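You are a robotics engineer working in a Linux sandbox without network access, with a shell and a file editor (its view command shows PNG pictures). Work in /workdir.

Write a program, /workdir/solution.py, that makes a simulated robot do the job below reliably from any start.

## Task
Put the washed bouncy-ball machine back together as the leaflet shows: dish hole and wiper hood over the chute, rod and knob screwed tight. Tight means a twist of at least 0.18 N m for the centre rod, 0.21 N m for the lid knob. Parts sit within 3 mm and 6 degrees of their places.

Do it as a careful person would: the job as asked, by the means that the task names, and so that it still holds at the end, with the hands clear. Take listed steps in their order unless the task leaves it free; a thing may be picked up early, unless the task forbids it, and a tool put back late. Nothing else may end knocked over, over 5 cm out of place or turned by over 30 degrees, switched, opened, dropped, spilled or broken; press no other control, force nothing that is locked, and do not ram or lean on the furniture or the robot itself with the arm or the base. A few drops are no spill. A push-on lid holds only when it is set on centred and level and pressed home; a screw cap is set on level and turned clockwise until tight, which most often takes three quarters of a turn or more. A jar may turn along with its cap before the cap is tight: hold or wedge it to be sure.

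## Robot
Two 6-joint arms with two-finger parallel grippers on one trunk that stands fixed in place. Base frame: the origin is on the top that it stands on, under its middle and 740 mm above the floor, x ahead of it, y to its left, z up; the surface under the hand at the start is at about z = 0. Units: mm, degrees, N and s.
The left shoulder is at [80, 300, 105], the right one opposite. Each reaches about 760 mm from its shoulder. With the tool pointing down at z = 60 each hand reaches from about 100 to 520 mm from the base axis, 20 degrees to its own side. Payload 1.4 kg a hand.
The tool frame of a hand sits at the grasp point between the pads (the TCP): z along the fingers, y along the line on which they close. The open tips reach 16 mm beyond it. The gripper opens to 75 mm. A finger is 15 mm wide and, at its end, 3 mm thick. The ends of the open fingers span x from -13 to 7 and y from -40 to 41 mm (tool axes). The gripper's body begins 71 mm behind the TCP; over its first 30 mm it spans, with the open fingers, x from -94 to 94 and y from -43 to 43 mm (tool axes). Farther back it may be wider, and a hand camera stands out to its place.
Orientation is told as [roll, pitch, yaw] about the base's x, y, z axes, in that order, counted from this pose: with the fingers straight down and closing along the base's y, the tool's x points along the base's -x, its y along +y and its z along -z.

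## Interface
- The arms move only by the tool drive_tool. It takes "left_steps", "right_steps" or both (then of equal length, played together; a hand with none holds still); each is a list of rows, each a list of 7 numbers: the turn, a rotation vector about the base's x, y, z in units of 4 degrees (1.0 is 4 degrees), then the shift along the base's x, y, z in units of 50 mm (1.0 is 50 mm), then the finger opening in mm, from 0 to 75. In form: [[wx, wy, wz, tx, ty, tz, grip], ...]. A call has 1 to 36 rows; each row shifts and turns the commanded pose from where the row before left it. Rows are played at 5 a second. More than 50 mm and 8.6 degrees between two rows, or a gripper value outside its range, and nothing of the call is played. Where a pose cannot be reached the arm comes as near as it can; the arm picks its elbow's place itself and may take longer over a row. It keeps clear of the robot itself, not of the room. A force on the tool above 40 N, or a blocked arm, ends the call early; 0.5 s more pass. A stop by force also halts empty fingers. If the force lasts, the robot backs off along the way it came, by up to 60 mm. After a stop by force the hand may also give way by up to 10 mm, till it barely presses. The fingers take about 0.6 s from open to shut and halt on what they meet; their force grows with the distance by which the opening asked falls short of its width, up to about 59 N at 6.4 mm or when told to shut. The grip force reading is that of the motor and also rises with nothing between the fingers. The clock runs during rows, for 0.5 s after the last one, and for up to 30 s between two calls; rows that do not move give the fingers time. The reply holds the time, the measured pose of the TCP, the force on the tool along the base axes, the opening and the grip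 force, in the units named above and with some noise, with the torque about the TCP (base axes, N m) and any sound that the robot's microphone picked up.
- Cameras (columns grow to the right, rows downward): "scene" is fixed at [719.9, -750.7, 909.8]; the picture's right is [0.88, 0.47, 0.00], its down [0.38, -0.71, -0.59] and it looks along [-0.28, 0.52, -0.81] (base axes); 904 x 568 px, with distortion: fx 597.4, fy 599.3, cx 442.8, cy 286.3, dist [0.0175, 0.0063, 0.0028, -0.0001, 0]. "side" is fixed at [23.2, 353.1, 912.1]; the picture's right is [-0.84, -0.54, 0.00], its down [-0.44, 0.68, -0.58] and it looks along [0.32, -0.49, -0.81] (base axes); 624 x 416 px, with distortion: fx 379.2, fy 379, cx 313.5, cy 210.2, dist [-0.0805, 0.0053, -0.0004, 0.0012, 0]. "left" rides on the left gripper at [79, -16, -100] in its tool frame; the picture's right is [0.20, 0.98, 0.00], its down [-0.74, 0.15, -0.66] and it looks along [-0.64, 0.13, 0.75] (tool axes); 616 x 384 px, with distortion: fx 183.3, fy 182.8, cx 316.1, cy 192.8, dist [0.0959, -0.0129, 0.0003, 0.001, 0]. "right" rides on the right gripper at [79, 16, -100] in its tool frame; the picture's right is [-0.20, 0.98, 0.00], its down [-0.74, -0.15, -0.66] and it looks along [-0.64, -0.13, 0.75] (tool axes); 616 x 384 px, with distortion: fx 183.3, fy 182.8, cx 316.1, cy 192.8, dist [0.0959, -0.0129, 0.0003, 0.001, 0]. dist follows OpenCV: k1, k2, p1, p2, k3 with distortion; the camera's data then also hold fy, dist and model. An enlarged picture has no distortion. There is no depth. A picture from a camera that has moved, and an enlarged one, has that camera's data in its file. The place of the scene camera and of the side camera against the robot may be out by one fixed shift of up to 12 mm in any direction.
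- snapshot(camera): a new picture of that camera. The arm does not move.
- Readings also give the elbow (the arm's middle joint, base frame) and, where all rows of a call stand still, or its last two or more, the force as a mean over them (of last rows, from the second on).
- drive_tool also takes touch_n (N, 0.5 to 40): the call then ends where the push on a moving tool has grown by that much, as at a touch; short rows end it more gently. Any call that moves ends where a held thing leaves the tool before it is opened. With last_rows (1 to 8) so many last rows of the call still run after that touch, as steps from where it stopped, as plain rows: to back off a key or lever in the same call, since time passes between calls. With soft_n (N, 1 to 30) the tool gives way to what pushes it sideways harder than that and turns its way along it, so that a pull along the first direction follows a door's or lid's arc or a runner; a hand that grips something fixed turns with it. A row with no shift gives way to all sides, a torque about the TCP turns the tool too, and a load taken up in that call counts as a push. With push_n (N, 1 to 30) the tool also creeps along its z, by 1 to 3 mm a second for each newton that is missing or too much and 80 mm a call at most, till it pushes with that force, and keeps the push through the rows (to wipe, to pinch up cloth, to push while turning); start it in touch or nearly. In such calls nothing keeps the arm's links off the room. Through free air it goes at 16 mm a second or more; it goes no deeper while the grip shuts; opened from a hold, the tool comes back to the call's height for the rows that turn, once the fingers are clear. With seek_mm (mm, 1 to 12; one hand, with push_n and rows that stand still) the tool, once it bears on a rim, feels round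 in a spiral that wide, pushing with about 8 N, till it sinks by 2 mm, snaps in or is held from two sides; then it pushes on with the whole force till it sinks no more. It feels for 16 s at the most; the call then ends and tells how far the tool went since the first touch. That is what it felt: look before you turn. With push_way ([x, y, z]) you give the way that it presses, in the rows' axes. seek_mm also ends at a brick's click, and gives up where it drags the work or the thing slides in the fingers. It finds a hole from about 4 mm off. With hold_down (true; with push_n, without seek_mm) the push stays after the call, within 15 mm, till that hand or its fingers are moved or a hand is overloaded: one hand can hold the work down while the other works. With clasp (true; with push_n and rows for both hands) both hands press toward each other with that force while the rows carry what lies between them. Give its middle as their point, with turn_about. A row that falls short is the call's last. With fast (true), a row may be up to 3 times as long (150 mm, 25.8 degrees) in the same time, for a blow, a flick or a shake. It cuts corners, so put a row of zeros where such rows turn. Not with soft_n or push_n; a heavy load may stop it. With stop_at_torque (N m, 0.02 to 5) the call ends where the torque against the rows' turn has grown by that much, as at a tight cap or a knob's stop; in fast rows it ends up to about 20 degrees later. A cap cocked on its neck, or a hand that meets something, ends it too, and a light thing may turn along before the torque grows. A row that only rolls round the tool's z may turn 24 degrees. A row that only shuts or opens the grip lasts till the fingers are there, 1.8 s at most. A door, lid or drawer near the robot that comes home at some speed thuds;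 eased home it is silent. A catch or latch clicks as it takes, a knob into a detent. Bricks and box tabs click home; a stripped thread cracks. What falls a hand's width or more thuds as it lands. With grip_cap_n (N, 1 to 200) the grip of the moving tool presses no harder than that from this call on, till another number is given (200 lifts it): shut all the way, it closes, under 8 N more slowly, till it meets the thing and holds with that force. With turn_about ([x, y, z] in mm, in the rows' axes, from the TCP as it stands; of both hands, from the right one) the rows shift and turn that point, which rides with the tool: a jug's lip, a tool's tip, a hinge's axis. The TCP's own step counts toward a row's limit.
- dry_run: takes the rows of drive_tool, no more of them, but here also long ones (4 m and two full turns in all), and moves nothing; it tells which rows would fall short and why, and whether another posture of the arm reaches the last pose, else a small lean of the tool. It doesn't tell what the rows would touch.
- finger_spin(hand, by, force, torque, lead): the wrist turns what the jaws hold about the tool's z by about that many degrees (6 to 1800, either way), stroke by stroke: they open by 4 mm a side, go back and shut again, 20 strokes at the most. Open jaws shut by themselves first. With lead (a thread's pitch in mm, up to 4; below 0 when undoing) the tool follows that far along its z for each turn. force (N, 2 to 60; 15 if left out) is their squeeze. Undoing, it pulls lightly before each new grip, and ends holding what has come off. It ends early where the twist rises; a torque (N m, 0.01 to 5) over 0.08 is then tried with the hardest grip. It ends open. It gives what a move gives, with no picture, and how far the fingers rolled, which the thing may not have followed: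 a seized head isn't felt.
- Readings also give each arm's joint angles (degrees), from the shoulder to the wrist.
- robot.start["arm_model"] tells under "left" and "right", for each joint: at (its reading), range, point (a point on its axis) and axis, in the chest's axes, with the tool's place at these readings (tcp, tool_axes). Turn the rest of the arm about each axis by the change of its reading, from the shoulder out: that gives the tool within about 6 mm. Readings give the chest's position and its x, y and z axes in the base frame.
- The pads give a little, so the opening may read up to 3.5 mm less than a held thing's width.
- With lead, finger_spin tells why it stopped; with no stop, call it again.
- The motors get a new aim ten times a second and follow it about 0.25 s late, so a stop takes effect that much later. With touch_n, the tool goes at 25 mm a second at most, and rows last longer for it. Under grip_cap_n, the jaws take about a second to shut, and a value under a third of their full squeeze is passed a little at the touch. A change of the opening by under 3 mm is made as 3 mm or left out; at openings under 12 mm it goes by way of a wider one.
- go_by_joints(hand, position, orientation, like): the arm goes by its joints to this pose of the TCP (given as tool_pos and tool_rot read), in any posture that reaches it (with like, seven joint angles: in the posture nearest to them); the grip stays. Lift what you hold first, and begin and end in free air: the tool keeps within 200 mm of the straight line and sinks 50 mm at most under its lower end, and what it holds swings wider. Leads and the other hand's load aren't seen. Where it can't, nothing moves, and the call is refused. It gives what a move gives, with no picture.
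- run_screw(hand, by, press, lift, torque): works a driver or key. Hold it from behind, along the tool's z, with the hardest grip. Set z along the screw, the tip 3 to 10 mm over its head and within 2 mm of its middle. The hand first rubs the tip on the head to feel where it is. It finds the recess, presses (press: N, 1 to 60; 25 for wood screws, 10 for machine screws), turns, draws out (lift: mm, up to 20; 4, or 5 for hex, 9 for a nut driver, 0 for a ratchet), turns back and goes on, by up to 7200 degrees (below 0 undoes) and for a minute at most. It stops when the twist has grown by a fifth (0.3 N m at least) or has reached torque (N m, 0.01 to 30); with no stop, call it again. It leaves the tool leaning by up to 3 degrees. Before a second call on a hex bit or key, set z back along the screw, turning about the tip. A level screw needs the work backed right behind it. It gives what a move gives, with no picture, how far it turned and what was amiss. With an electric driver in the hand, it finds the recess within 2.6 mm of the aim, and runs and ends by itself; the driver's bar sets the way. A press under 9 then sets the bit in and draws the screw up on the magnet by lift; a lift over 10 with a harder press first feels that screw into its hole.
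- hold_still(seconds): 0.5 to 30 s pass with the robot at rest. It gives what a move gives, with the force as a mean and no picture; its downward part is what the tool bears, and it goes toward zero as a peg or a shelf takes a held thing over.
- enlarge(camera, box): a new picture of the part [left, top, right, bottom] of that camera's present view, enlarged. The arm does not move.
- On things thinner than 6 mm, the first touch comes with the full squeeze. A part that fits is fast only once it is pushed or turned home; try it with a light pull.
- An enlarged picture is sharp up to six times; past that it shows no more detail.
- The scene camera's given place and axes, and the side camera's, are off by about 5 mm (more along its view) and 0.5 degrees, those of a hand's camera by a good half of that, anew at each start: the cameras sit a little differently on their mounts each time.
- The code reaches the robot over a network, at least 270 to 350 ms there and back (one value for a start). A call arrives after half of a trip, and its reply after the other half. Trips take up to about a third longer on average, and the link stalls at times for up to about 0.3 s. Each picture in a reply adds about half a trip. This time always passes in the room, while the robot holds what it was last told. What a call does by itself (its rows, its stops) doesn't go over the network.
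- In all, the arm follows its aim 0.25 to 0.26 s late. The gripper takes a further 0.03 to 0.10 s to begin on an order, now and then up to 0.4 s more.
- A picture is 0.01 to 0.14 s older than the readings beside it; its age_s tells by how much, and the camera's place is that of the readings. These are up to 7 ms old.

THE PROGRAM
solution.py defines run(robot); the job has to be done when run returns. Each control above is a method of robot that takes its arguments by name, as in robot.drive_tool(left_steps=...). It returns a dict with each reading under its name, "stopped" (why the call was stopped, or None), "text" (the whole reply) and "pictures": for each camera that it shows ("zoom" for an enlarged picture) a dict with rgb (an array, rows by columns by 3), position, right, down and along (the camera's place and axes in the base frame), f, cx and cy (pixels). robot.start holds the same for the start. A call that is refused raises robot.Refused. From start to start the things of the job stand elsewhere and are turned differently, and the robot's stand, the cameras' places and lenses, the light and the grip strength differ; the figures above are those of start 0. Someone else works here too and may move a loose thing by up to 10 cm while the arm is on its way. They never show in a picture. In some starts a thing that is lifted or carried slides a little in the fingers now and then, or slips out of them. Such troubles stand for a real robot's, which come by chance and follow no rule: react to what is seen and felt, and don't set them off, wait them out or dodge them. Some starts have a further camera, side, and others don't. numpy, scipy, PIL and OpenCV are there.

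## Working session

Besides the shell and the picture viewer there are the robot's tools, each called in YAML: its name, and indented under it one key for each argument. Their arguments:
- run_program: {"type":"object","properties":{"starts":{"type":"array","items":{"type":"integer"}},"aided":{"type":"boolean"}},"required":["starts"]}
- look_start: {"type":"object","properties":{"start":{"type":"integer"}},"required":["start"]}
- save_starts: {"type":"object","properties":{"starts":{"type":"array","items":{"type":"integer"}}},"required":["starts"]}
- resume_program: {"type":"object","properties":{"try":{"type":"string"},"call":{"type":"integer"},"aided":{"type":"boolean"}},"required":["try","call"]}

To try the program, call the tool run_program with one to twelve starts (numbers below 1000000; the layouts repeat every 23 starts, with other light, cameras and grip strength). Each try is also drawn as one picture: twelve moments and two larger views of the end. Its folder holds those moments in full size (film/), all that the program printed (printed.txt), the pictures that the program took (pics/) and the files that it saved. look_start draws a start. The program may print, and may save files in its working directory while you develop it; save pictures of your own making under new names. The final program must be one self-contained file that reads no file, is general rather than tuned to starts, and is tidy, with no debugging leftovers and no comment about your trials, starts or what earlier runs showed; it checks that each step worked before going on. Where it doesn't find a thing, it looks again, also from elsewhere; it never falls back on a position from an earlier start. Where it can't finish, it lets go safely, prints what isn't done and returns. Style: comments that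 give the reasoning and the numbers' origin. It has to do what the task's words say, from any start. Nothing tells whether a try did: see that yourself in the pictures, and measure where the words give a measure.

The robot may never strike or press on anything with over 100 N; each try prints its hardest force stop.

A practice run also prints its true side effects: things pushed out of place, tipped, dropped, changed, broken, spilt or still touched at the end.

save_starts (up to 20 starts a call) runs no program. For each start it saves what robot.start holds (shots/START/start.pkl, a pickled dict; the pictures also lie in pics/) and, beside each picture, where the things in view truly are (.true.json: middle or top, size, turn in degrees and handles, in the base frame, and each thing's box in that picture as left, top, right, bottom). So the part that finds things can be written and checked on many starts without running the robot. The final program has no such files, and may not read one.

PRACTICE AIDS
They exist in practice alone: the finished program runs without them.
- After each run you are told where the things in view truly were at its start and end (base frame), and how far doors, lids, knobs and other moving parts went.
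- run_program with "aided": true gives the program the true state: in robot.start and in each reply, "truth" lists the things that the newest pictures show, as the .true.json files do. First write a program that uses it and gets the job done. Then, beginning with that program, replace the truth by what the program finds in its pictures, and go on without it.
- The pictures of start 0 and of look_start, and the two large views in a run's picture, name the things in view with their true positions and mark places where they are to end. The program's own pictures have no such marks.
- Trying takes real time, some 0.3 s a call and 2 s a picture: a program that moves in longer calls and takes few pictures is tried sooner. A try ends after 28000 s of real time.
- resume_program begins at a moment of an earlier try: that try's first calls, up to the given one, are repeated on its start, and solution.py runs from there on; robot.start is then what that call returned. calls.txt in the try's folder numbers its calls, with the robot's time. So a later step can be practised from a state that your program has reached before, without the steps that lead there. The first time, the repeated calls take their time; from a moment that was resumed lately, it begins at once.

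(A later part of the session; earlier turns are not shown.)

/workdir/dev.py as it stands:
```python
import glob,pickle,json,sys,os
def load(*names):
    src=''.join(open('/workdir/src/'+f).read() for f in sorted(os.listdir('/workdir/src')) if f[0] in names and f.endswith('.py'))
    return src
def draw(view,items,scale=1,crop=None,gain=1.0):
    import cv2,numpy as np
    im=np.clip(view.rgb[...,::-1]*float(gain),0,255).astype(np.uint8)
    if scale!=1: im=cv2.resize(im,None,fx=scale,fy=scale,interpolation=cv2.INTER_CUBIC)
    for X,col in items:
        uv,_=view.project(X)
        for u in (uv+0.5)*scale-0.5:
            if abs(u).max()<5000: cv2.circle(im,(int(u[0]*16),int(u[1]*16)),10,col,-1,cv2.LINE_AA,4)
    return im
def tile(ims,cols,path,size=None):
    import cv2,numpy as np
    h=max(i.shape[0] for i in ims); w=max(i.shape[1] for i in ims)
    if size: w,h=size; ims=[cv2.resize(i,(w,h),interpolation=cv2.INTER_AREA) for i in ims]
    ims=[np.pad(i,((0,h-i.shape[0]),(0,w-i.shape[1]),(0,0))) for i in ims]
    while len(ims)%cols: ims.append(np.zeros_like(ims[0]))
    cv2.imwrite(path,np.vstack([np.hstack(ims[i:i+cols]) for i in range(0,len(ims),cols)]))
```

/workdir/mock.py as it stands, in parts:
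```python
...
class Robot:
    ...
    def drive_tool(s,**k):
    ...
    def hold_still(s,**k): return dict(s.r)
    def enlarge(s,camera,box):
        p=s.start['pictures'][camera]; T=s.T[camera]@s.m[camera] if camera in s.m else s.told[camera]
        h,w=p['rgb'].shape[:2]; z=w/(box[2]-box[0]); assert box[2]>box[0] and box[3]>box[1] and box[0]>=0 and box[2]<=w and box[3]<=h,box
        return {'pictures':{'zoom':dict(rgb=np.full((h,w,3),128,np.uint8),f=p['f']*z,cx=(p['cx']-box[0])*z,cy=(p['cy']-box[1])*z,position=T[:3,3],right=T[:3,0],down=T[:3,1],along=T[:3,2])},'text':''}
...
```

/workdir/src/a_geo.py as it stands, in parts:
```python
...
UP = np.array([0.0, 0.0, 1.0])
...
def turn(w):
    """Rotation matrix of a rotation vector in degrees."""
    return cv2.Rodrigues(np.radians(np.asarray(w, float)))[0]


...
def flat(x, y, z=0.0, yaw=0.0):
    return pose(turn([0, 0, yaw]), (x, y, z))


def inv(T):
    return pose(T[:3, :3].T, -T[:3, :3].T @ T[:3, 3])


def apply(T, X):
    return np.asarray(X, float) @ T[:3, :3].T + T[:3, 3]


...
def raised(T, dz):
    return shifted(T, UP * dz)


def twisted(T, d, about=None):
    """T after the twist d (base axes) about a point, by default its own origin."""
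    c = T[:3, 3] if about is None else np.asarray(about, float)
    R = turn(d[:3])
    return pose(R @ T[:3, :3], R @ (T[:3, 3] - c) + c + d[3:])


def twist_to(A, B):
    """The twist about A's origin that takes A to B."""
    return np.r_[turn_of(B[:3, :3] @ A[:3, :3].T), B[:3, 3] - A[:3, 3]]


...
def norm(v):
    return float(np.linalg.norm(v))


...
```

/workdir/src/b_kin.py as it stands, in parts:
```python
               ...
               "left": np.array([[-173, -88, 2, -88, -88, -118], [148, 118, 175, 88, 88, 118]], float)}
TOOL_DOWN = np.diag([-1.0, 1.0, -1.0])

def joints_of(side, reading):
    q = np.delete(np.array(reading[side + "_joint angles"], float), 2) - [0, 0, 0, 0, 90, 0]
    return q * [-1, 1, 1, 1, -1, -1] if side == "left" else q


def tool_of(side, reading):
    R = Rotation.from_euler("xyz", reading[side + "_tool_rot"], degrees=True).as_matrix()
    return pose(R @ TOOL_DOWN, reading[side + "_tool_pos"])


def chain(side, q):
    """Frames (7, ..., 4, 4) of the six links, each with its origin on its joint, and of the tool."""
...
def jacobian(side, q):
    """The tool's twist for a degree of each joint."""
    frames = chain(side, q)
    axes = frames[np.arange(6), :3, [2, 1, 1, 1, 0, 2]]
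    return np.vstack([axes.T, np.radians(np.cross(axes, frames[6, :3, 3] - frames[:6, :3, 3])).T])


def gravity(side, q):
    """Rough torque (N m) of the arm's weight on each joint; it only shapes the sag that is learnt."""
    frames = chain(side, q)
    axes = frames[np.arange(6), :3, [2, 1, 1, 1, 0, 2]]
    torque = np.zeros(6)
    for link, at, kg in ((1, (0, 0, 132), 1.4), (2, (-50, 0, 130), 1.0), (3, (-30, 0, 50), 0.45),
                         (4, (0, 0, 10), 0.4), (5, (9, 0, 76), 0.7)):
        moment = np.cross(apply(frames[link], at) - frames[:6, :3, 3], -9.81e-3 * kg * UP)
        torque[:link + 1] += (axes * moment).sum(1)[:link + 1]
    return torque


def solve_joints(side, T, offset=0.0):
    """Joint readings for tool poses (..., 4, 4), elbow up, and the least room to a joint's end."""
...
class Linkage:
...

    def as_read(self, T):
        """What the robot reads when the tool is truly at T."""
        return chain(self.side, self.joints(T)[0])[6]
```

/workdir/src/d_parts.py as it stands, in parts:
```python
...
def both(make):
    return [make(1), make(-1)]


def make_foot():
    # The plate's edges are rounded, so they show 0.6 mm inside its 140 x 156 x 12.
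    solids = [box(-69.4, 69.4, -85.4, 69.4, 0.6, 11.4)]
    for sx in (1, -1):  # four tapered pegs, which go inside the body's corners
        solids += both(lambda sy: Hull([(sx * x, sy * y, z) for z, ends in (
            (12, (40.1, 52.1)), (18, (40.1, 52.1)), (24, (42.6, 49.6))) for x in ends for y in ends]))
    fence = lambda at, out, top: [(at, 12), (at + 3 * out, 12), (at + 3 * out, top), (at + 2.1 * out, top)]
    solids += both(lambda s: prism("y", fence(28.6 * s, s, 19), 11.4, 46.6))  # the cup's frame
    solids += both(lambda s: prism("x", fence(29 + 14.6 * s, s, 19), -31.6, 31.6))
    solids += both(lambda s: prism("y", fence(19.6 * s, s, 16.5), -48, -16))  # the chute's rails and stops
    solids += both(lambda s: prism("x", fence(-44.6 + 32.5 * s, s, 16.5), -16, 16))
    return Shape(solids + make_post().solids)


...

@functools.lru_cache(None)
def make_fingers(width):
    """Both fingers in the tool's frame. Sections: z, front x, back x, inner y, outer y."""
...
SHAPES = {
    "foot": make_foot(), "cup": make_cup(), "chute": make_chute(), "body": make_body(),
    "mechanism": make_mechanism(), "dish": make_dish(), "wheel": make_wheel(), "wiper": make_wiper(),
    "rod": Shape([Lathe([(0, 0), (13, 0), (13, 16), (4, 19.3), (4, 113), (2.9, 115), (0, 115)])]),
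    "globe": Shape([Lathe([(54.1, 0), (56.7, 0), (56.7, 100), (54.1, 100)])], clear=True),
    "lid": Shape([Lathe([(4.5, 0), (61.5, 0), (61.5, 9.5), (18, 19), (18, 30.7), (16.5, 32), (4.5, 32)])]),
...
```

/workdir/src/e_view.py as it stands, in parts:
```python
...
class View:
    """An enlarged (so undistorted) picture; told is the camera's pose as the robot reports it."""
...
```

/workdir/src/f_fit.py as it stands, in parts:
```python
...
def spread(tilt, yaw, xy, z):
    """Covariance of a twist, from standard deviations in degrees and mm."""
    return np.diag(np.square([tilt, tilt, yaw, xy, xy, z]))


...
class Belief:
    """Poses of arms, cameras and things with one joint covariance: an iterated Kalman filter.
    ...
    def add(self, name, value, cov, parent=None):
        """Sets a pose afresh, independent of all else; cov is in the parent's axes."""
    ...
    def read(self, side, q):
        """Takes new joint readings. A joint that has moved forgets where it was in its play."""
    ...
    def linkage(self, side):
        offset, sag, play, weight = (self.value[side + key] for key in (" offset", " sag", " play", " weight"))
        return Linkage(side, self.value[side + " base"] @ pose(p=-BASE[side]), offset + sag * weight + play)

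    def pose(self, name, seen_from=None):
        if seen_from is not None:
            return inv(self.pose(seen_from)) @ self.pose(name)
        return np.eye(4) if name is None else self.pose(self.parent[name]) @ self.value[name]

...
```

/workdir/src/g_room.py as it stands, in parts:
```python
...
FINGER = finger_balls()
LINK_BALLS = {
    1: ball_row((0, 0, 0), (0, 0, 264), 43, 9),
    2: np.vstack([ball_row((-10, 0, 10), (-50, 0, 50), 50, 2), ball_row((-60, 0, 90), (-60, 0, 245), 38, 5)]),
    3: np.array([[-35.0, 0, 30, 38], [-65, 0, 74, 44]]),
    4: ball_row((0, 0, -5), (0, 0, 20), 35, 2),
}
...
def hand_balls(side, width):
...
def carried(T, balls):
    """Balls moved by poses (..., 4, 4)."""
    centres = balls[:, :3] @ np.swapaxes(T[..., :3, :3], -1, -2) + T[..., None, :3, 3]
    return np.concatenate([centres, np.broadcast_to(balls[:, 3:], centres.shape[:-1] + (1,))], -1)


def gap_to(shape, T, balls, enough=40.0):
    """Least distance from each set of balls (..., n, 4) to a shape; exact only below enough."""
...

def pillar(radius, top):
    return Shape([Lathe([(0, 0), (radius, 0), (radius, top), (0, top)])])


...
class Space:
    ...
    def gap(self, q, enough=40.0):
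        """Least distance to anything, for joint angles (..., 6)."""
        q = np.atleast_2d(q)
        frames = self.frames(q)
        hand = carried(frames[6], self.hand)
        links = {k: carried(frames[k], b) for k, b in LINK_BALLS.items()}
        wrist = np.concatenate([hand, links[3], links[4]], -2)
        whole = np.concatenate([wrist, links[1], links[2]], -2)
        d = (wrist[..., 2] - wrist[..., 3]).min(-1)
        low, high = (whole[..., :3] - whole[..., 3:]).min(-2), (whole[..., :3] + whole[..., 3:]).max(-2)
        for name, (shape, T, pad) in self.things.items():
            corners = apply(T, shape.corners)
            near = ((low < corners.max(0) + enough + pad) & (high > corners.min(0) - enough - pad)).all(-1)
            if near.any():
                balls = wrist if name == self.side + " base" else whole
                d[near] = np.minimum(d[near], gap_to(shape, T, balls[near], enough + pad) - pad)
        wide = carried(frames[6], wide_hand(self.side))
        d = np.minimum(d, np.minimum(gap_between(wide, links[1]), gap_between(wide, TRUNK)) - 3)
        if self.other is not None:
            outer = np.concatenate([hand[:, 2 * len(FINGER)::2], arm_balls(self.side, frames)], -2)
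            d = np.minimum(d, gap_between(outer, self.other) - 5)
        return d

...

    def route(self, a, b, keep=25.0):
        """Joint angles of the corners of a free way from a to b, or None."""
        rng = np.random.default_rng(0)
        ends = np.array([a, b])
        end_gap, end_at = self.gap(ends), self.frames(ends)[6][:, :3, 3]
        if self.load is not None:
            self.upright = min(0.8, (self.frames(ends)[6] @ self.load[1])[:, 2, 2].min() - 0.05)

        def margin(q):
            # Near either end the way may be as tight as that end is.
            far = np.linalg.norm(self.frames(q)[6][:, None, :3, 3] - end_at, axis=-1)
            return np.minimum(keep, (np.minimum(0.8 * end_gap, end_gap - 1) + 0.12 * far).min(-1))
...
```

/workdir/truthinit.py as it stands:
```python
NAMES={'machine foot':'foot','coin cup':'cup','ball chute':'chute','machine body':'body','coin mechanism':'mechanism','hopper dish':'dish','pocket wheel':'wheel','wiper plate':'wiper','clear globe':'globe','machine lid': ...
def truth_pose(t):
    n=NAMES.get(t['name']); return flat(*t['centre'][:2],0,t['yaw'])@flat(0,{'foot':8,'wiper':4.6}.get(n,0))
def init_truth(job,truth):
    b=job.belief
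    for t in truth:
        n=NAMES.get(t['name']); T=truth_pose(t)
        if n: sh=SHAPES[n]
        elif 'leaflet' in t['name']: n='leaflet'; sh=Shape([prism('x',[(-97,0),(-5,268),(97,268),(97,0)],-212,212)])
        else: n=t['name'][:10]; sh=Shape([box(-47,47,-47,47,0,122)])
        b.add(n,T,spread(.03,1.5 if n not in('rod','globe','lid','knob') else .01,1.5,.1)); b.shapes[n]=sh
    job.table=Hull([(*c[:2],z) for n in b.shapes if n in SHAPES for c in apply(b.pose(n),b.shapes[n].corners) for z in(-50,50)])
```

```bash
cd /workdir
cat > /tmp/t.py <<'E'
import glob,json,cv2,numpy as np
exec(open('truthinit.py').read().split('\n')[0])
for S in range(23):
    tr={}
    for f in glob.glob(f'shots/{S}/pics/*.true.json'):
        for t in json.load(open(f))['things']: tr[t['name']]=t
    print(S,[(n[:14],[int(v) for v in t['centre']],int(t['yaw'])) for n,t in tr.items() if n not in NAMES])
import dev
dev.tile([cv2.imread(glob.glob(f'shots/{S}/pics/*scene.png')[0]) for S in (1,4,7,11,13,15,18,21,22)],3,'view/a.png',(600,377))
E
python3 - < /tmp/t.py
```

```text
0 [('sealed jar of ', [346, 389, 61], -45)]
1 [('ball machine l', [656, -199, 133], -88), ('sealed jar of ', [670, 480, 61], -90)]
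2 [('ball machine l', [658, -251, 133], -92), ('sealed jar of ', [670, 380, 61], -90)]
3 [('ball machine l', [653, -186, 133], -88), ('sealed jar of ', [670, 480, 61], -90)]
4 [('sealed jar of ', [670, 180, 61], -90), ('ball machine l', [662, -523, 133], -91), ('red tape gun', [229, 654, 29], 10)]
5 [('sealed jar of ', [670, 180, 61], -90), ('ball machine l', [657, -487, 133], -91), ('red tape gun', [229, 654, 29], 10)]
6 [('ball machine l', [654, -240, 133], -90), ('sealed jar of ', [670, 430, 61], -90)]
7 [('ball machine l', [642, -107, 133], -93), ('sealed jar of ', [670, 580, 61], -90)]
8 [('ball machine l', [624, -399, 133], -90), ('sealed jar of ', [670, 280, 61], -90)]
9 [('ball machine l', [656, -186, 133], -93), ('sealed jar of ', [670, 480, 61], -90)]
10 [('ball machine l', [651, -257, 133], -87), ('sealed jar of ', [670, 380, 61], -90)]
11 [('sealed jar of ', [670, 180, 61], -90), ('ball machine l', [657, -502, 133], -90), ('red tape gun', [229, 654, 29], 10)]
12 [('ball machine l', [659, -393, 133], -91), ('sealed jar of ', [670, 280, 61], -90)]
13 [('ball machine l', [596, -7, 133], -89), ('red toy fish', [270, -615, 20], -65)]
14 [('ball machine l', [640, -328, 133], -90), ('sealed jar of ', [670, 380, 61], -90)]
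15 [('sealed jar of ', [346, 389, 61], -45), ('ball machine l', [809, -96, 133], -45)]
16 [('ball machine l', [644, -347, 133], -92), ('sealed jar of ', [670, 280, 61], -90)]
17 [('ball machine l', [661, -297, 133], -89), ('sealed jar of ', [670, 380, 61], -90)]
18 [('sealed jar of ', [670, 180, 61], -90), ('ball machine l', [620, -570, 133], -85), ('red tape gun', [229, 654, 29], 10)]
19 [('ball machine l', [610, -415, 133], -91), ('sealed jar of ', [670, 280, 61], -90)]
20 [('ball machine l', [640, -332, 133], -93), ('sealed jar of ', [670, 280, 61], -90)]
21 [('ball machine l', [662, -381, 133], -90), ('sealed jar of ', [670, 280, 61], -90)]
22 [('ball machine l', [622, -185, 133], -94), ('red toy fish', [320, -665, 20], -65), ('sealed jar of ', [670, 580, 61], -90)]
```

View /workdir/view/a.png

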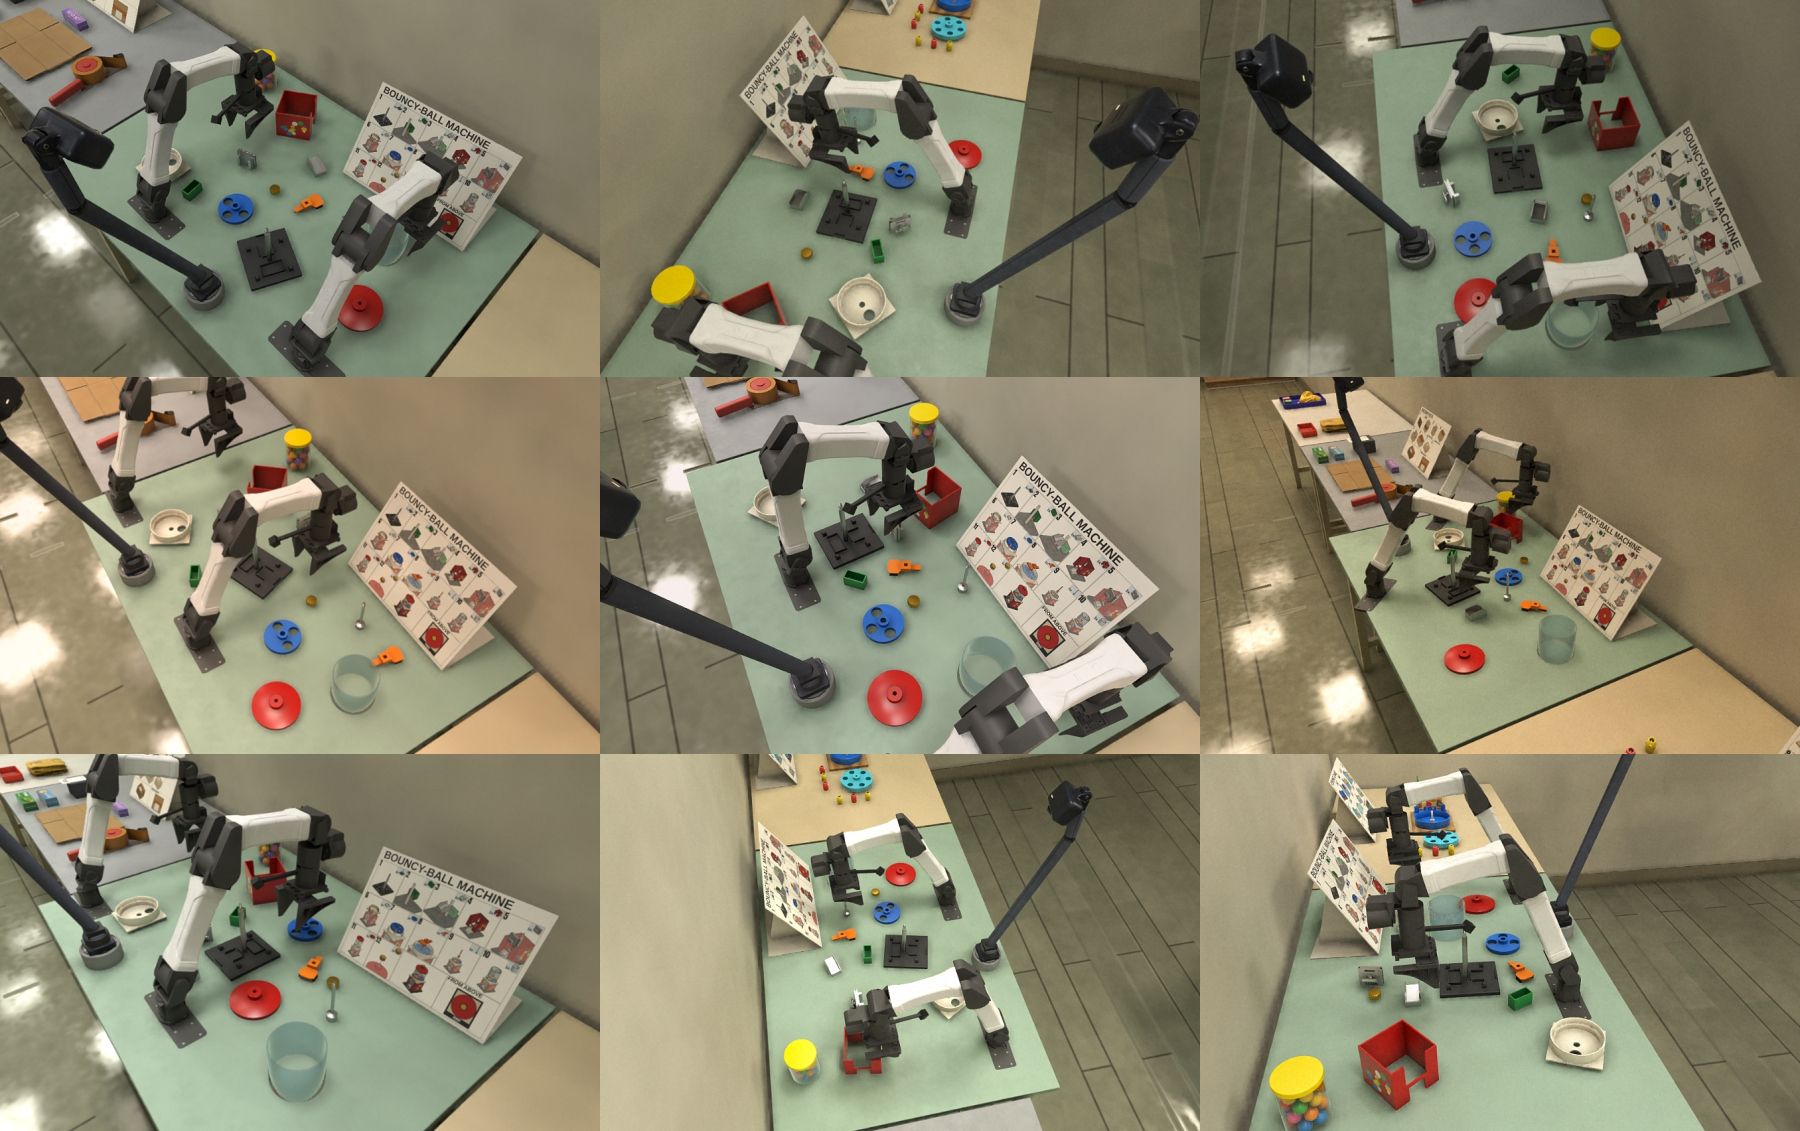

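```bash
cd /workdir; cp -r src old/src2; python3 - <<'E'
import re
p='src/b_kin.py'; s=open(p).read()
s=s.replace('''def gravity(side, q):''','''def give(side, q, wrench):
    """Degrees by which the soft joints yield to a torque and force (N m, N) at the TCP."""
    return SOFT * (jacobian(side, q).T @ (wrench * np.repeat([1, np.degrees(1e-3)], 3)))


def gravity(side, q):''')
s=s.replace('''TOOL_DOWN = ''','''SOFT = np.repeat([0.72, 5.73], 3)  # degrees per N m, from the joints' lag against the force readings
TOOL_DOWN = ''',1)
s=s[:s.index('''
    def as_read''')]
s=re.sub(r'def joints_of.*?\n\n\n','',s,flags=re.S)
open(p,'w').write(s)

p='src/d_parts.py'; s=open(p).read()
s=s.replace('fence(19.6 * s, s, 16.5)','fence(19.6 * s, s, 19)').replace('fence(-44.6 + 32.5 * s, s, 16.5)','fence(-44.6 + 32.5 * s, s, 19)')
open(p,'w').write(s)

p='src/g_room.py'; s=open(p).read()
s=s.replace('''def pillar(radius, top):''','''@functools.lru_cache(None)
def pillar(radius, top):''')
s=s.replace('''balls = wrist if name == self.side + " base" else whole''','''balls = wrist if name == self.side + " base" or name.endswith(" zone") else whole''')
s=s.replace('''    def route(self, a, b, keep=25.0):''','''    def route(self, a, b, rng, keep=25.0):''').replace('''        rng = np.random.default_rng(0)
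        ends''','''        ends''')
open(p,'w').write(s)
E
cat > src/h_plan.py <<'E'


# ---------------------------------------------------------------- grasps

class Grasp:
    """The tool's pose in a part's frame, closing on a level line and leaning about that line."""

    def __init__(self, x, y, low, bearing, width, cost, lean):
        R = turn(UP * (bearing - 90)) @ turn([0, -lean, 0]) @ TOOL_DOWN
        tip = min(R[2] @ (7, 0, 16), R[2] @ (-3, 0, 16))
        self.T = pose(R, (x - 9 * R[0, 2], y - 9 * R[1, 2], low - tip))
        self.low, self.width, self.lean, self.cost = low, width, lean, cost + abs(lean - 5) / 30
        self.wide, self.loose = min(75.0, width + 18), max(13.0, width + 7)


class Part:
    """seat: its place in the foot's frame. fold: in how many ways round it fits. weight: in N.

    over: the height above the seat at which it clears the machine. gates: the heights at which it
    enters a narrow place on the way down. sites: where the fingers may close, as (x, y, height of
    the fingertips, bearing of the closing line, width, cost). tight: the twist (N m) a screw needs.
    """

    def __init__(self, name, seat, fold, weight, over, gates, sites, tight=None):
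        self.name, self.shape, self.seat, self.fold, self.weight = name, SHAPES[name], flat(*seat), fold, weight
        self.over, self.gates, self.sites, self.tight = over, gates, sites, tight
        self.turns = np.array([flat(0, 0, 0, 360 * k / fold) for k in range(fold)])

    @functools.cached_property
    def grasps(self):
        """Those that the open hand can reach from above without touching the part."""
        flips = (0,) if self.fold % 2 == 0 and all(s[:2] == (0, 0) for s in self.sites) else (0, 180)
        grasps = [Grasp(x, y, low, bearing + flip, width, cost, lean) for x, y, low, bearing, width, cost in self.sites
                  for flip in flips for lean in (-30, -20, -10, 0, 10, 20, 28, 36, 44, 52, 60, 68)]
        way = lambda g: np.array([raised(g.T, h) for h in (0, 8, 20, 40)])
        return [g for g in grasps if min(gap_to(self.shape, np.eye(4), carried(way(g), hand_balls(side, g.loose + 2))).min()
                                         for side in SIDES) > 0.5]


def round_sites(radius, low, width, count, cost=0.0):
    angles = np.arange(count) * (360 if radius else 180) / count
    return [(radius * np.cos(np.radians(a)), radius * np.sin(np.radians(a)), low, a, width, cost) for a in angles]


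ROUND = 24  # a round part is tried every 15 degrees
STROKE = 75  # degrees by which a screw is turned with one grip
PARTS = {part.name: part for part in (
    Part("foot", (0, 0, 0), 1, 8.0, 0, (), round_sites(0, 105, 14, 12)),
    Part("cup", (0, 29, 12), 2, 0.2, 30, (7,),
         [(0, 0, 17, 0, 56, 0), (0, 0, 24, 0, 56, 0.3), (0, 6, 24, 0, 56, 0.6), (0, 12.5, 25, 90, 2.8, 1),
          (0, 0, 22, 90, 27.8, 0), (17, 0, 22, 90, 27.8, 0.6), (-17, 0, 22, 90, 27.8, 0.6)]),
    Part("chute", (0, -44.6, 12), 1, 0.6, 30, (7,),
         [(0, 5, 12, 0, 38, 0), (0, 0, 21, 0, 38, 0.3), (0, -10, 17, 0, 38, 0.6), (0, -30.75, 8, 90, 2.5, 2),
          (0, 0, 6, 90, 64, 1)]),
    Part("body", (0, 0, 12), 1, 3.0, 168, (33, 12),
         both(lambda s: (54.3 * s, 0, 76, 0, 3.4, 0)) + [(0, 54.3, 76, 90, 3.4, 0)]
         + both(lambda s: (54.3 * s, 25, 82, 0, 3.4, 1.5)) + both(lambda s: (54.3 * s, -25, 82, 0, 3.4, 1.5))),
    Part("mechanism", (0, -55.5, 56), 1, 1.7, 80, (56,), [(0, 1.45, 45.5, 90, 12.1, 0.5), (0, 1.45, 39, 90, 12.1, 0)]),
    Part("dish", (0, 0, 105), 1, 1.4, 85, (59, 7), round_sites(57, 13, 9.1, 16)),
    Part("wheel", (0, 0, 116), 1, 0.8, 72, (48, 13), round_sites(0, 14, 28, 12)),
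    Part("wiper", (0, 0, 130), 1, 0.2, 50, (23, 12),
         [(0, 0, 11, 0, 26, 0), (0, 0, 15, 0, 26, 0.5), (0, 0, 15.5, 90, 26, 1.5)]),
    Part("rod", (0, 0, 153), ROUND, 0.9, 40, (11,), [(0, 0, 3, 0, 26, 0)], tight=0.18),
    Part("globe", (0, 0, 128.4), ROUND, 1.1, 155, (15,), [(55.4, 0, 82, 0, 2.6, 0)]),
    Part("lid", (0, 0, 223), ROUND, 1.0, 65, (45, 6), [(0, 0, 20.5, 0, 36, 0)]),
    Part("knob", (0, 0, 255), ROUND, 0.5, 40, (13,), [(0, 0, 7, 0, 31.4, 0)], tight=0.21),
)}


class Stand:
    """A part standing at T: what each grasp costs there, with the hand going straight up by lift
    and turning clockwise by sweep. space(side, opening) gives the room to move in."""

    def __init__(self, part, T, linkages, space, lift=60, sweep=0, opening="wide"):
        self.part, self.T, self.space, self.opening, self.checked = part, T, space, opening, {}
        way = [flat(0, 0, h) for h in np.linspace(0, lift, 4)] + [flat(0, 0, 0, -a) for a in range(sweep, 0, -25)]
        tools = T @ part.turns[:, None] @ np.array(way) @ np.array([g.T for g in part.grasps])[:, None, None]
        self.q, self.bound = {}, {}
        for side in SIDES:
            self.q[side], room = linkages[side].joints(tools)
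            room = room.min(-1)
            self.bound[side] = np.where(room > 4, np.maximum(0, 14 - room) / 4, np.inf)

    def least(self, side):
        return self.bound[side].min(1)

    def best(self, side, g):
        """(cost, way round) of a grasp, once the room it needs has been checked."""
        if (side, g) not in self.checked:
            best, space = (np.inf, 0), self.space(side, getattr(self.part.grasps[g], self.opening))
            for k in np.argsort(self.bound[side][g]):
                if self.bound[side][g, k] >= best[0] - 0.2:
                    break
                gap = space.gap(self.q[side][g, k], 12).min()
                if gap > 2:
                    best = min(best, (self.bound[side][g, k] + max(0, 8 - gap) / 4, k))
            self.checked[side, g] = best
        return self.checked[side, g]

    def costs(self):
        return {side: np.array([self.best(side, g)[0] for g in range(len(self.part.grasps))]) for side in SIDES}

    def choose(self, before, limit=np.inf):
        """The cheapest (cost, side, grasp) here, given what each grasp has cost before."""
        best = None
        for bound, side, g in sorted((c, side, g) for side in SIDES for g, c in enumerate(before[side] + self.least(side))):
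            if bound >= limit:
                break
            cost = before[side][g] + self.best(side, g)[0]
            if cost < limit:
                limit, best = cost, (cost, side, g)
        return best

    def place(self, side, g):
        """The turn of the part under which that grasp is best."""
        return self.part.turns[self.best(side, g)[1]]


class Leg:
    """One carry: the arm, the grasp, how the part is turned for it at either end, and the spot
    on the table where it goes (None for its seat)."""

    def __init__(self, part, side, g, take, put, spot):
        self.part, self.side, self.g, self.take, self.put, self.spot = part, side, g, take, put, spot
        self.name, self.grasp = part.name, part.grasps[g]
E
cat > src/i_rig.py <<'E'


# ---------------------------------------------------------------- the robot

class Trouble(Exception):
    """A step did not work out."""


def ease(count):
    return (1 - np.cos(np.pi * np.arange(1, count + 1) / count)) / 2


class Rig:
    """The arms and cameras. All poses that go in and out are true ones, not readings."""

    def __init__(self, robot):
        self.robot, self.belief, self.rng = robot, Belief(), np.random.default_rng(0)
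        self.lenses, self.mounts, self.aim, self.lag = robot.start["pictures"], {}, {}, {}
        self.held = None  # the leg under way, while its part is in the hand
        self.grip = {side: float(np.clip(robot.start[side + "_width"], 0, 75)) for side in SIDES}
        self.take(robot.start)
        for side in SIDES:
            self.recall_aim(side)
        for camera, picture in self.lenses.items():
            told = View(camera, picture).told
            # The spreads are the mounting errors that the task names.
            if camera in SIDES:
                self.mounts[camera] = inv(tool_of(camera, robot.start)) @ told
                self.belief.add(camera + " eye", self.mounts[camera], spread(0.2, 0.2, 3.2, 3.2), camera)
            else:
                self.belief.add(camera + " eye", told, spread(0.5, 0.5, 8, 8))

    def take(self, reply):
        self.reply = reply
        for side in SIDES:
            self.belief.read(side, solve_joints(side, tool_of(side, reply))[0])
            self.belief.shapes[side] = make_fingers(round(self.width(side)))

    def width(self, side):
        return self.reply[side + "_width"]

    def wrench(self, side):
        return np.r_[self.reply[side + "_wrist_torque"], self.reply[side + "_force"]]

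    def holds(self, side):
        return self.held is not None and self.held.side == side

    def frames(self, side):
        return self.belief.linkage(side).frames(self.belief.q[side])

    def joints(self, side, T):
        q, room = self.belief.linkage(side).joints(T)
        if np.min(room) < 0:
            raise Trouble("out of the %s arm's reach" % side)
        return q

    # Rows count from the commanded pose (the aim), which the robot doesn't tell, so it is tracked here.

    def recall_aim(self, side):
        """The soft joints show where the aim lies: as far off as the force they bear requires."""
        q = self.belief.q[side]
        self.aim[side], self.lag[side] = chain(side, q - give(side, q, self.wrench(side)))[6], np.zeros(6)

    def aim_for(self, side, q, press=0.0):
        """The aim under which the arm rests at q, its load borne, or pressed down by that many N."""
        if self.holds(side):
            centre = chain(side, q)[6][:3, :3] @ apply(self.belief.value[self.held.name], self.held.part.shape.middle)
            force = UP * (self.held.part.weight - press)
            q = q + give(side, q, np.r_[np.cross(centre, force) / 1000, force])
        return twisted(chain(side, q)[6], self.lag[side])

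    def note_lag(self, side):
        """At rest in free air: friction leaves the arm a little off its goal, so aim off by as much."""
        miss = twist_to(self.aim_for(side, self.belief.q[side]), self.aim[side])
        self.lag[side] = self.lag[side] + miss * (0.9 if norm(miss[3:]) > 2.5 else 0.6)

    def play(self, side, aims, **options):
        """Sends the aim through these poses, one a row. Returns why it was stopped, or None."""
        way = [self.aim[side]]
        for T in aims:
            start, d = way[-1], twist_to(way[-1], T)
            count = int(max(norm(d[:3]) / 8, norm(d[3:]) / 45)) + 1  # within the limits of a row
            way += [twisted(start, d * (k + 1) / count) for k in range(count)]
        rows = [[*map(float, twist_to(a, b) / [4, 4, 4, 50, 50, 50]), self.grip[side]] for a, b in zip(way, way[1:])]
        for first in range(0, len(rows), 36):
            self.take(self.robot.drive_tool(**{side + "_steps": rows[first:first + 36]}, **options))
            self.aim[side] = way[min(first + 36, len(rows))]
            stopped = self.reply["stopped"] or ("out of reach" if "out of reach" in self.reply["text"] else None)
            if stopped:
                self.take(self.robot.hold_still(seconds=0.8))
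                self.recall_aim(side)
                return stopped
        return None

    def move(self, side, stretches, free=True, press=0.0, **options):
        """Goes through lists of joint angles, halting after each so that the lagging arm cuts no corner."""
        off, aims = twist_to(self.aim_for(side, self.belief.q[side], press), self.aim[side]), []
        for qs in stretches:
            aims += [twisted(self.aim_for(side, q, press), off * (1 - t)) for q, t in zip(qs, ease(len(qs)))]
            aims, off = aims + aims[-1:], np.zeros(6)
        stopped = self.play(side, aims, **options)
        if free and not stopped:
            self.note_lag(side)
        return stopped

    def glide(self, side, *goals, pace=8.0, **options):
        """Straight lines through these poses, at about pace mm a row, easing in and out."""
        stretches = []
        for start, T in zip((self.belief.pose(side), *goals), goals):
            d = twist_to(start, T)
            shares = ease(int(max(norm(d[3:]) / pace, norm(d[:3]) / 4)) + 3)
            stretches.append(self.joints(side, np.array([twisted(start, d * t) for t in shares])))
        stopped = self.move(side, stretches, **options)
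        if stopped:
            raise Trouble("the %s hand was stopped: %s" % (side, stopped))

    def follow(self, side, corners):
        """Straight lines in joint angles; slower with a load."""
        stretches = []
        for a, b in zip(corners, corners[1:]):
            fine = chain(side, np.linspace(a, b, 20))[6]
            rates = np.array([twist_to(A, B) for A, B in zip(fine, fine[1:])]) * 19
            rows = max(np.linalg.norm(rates[:, 3:], axis=1).max() / 28, np.linalg.norm(rates[:, :3], axis=1).max() / 4.8)
            stretches.append(a + np.outer(ease(int(rows * (1.4 if self.holds(side) else 1)) + 3), b - a))
        return self.move(side, stretches)

    def set_grip(self, side, opening, **options):
        self.grip[side] = float(opening)
        self.play(side, [self.aim[side]] * 3, **options)

    def photo(self, camera, X=None):
        """An enlarged picture that holds the points X, or the whole view."""
        lens, belief = self.lenses[camera], self.belief
        size = np.array(lens["rgb"].shape[1::-1], float)
        low, high = np.zeros(2), size
        if X is not None:
            x = apply(inv(belief.pose(camera + " eye")), X)
            x = np.clip(x[:, :2] / np.maximum(x[:, 2:], 10), -1.5, 1.5)
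            k1, k2 = lens.get("dist", (0, 0))[:2]
            r2 = (x * x).sum(1, keepdims=True)
            uv = np.clip(x * (1 + k1 * r2 + k2 * r2 ** 2) * lens["f"] + [lens["cx"], lens["cy"]], 0, size)
            half = np.clip(((uv.max(0) - uv.min(0) + 8) / size).max(), 1 / 6, 1) * size / 2
            middle = np.clip((uv.max(0) + uv.min(0)) / 2, half, size - half)
            low, high = middle - half, middle + half
        reply = self.robot.enlarge(camera=camera, box=[int(round(v)) for v in (*low, *high)])
        view = View(camera + " eye", reply["pictures"]["zoom"])
        if camera in SIDES:
            belief.read(camera, solve_joints(camera, view.told @ inv(self.mounts[camera]))[0])
        view.T = belief.pose(view.camera)
        for side in SIDES:
            if side != camera:
                frames = self.frames(side)
                view.arms = np.vstack([view.arms, carried(frames[6], hand_balls(side, 75)[2 * len(FINGER):]),
                                       *(carried(frames[k], balls) for k, balls in LINK_BALLS.items())])
        return view
E
cat > /tmp/t.py <<'E'
import dev,pickle,glob
exec(dev.load(*'ab'))
np.set_printoptions(precision=2,suppress=True,linewidth=200)
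for f in ('runs/011_start11/lags.pkl','runs/014_start11/lags.pkl'):
    try: L=pickle.load(open(f,'rb'))
    except Exception: continue
    for s in SIDES:
        D=[]
        for n,side,aim,rd,held,hp,F,M in L:
            if side!=s: continue
            q=solve_joints(s,rd)[0]; D.append(np.r_[twist_to(chain(s,q-give(s,q,np.r_[M,F]))[6],aim),twist_to(rd,aim)])
        D=np.array(D); print(s,len(D),'median',np.median(D,0)[:6],'mad',1.48*np.median(np.abs(D-np.median(D,0)),0))
E
python3 - < /tmp/t.py
```

```text
left 12 median [-0.94  0.01 -0.19 -0.04 -2.73 -0.41] mad [0.98 0.86 0.48 3.24 2.6  4.66 0.15 0.34 0.18 1.26 1.65 2.1 ]
right 53 median [ 0.13 -0.42 -0.11  0.75  1.1   0.36] mad [0.91 1.61 0.37 5.55 3.21 3.34 0.47 0.49 0.18 1.39 1.48 3.86]
```

```bash
cd /workdir; cat > /tmp/t.py <<'E'
import dev,pickle,glob
exec(dev.load(*'ab'))
np.set_printoptions(precision=2,suppress=True,linewidth=200)
for f in ('runs/014_start11/lags.pkl','runs/014_start5/lags.pkl','runs/015_start7/lags.pkl'):
    L=pickle.load(open(f,'rb'))
    for s in SIDES:
        A=[];B=[]
        for n,side,aim,rd,held,hp,F,M in L:
            if side!=s: continue
            q=solve_joints(s,rd)[0]; A.append(solve_joints(s,aim)[0]-q); B.append(-give(s,q,np.r_[M,F]))
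        if len(A)<6: continue
        A=np.array(A);B=np.array(B)
        print(s,len(A),'sdA',A.std(0),'sdB',B.std(0),'corr',np.array([np.corrcoef(A[:,i],B[:,i])[0,1] for i in range(6)]),'sd diff',(A-B).std(0))
E
python3 - < /tmp/t.py
```

```text
left 12 sdA [1.56 0.4  0.6  0.73 1.31 0.65] sdB [0.16 0.42 0.42 1.45 0.77 0.31] corr [ 0.18  0.85  0.82  0.62 -0.06  0.02] sd diff [1.54 0.22 0.35 1.15 1.56 0.71]
right 53 sdA [0.32 0.43 0.43 0.77 0.48 0.43] sdB [0.14 0.27 0.4  1.75 0.73 0.37] corr [ 0.11  0.56  0.58 -0.01  0.53  0.5 ] sd diff [0.33 0.36 0.38 1.91 0.62 0.4 ]
left 23 sdA [0.71 0.56 0.49 1.22 0.61 0.56] sdB [0.17 0.55 0.62 2.87 0.57 0.39] corr [-0.04  0.87  0.57  0.5   0.27  0.34] sd diff [0.74 0.28 0.53 2.5  0.71 0.56]
right 12 sdA [2.27 0.93 0.76 5.71 2.12 1.85] sdB [0.12 0.86 0.82 5.95 0.94 0.84] corr [ 0.51  0.86  0.58  0.93 -0.56  0.43] sd diff [2.22 0.48 0.72 2.16 2.76 1.67]
```

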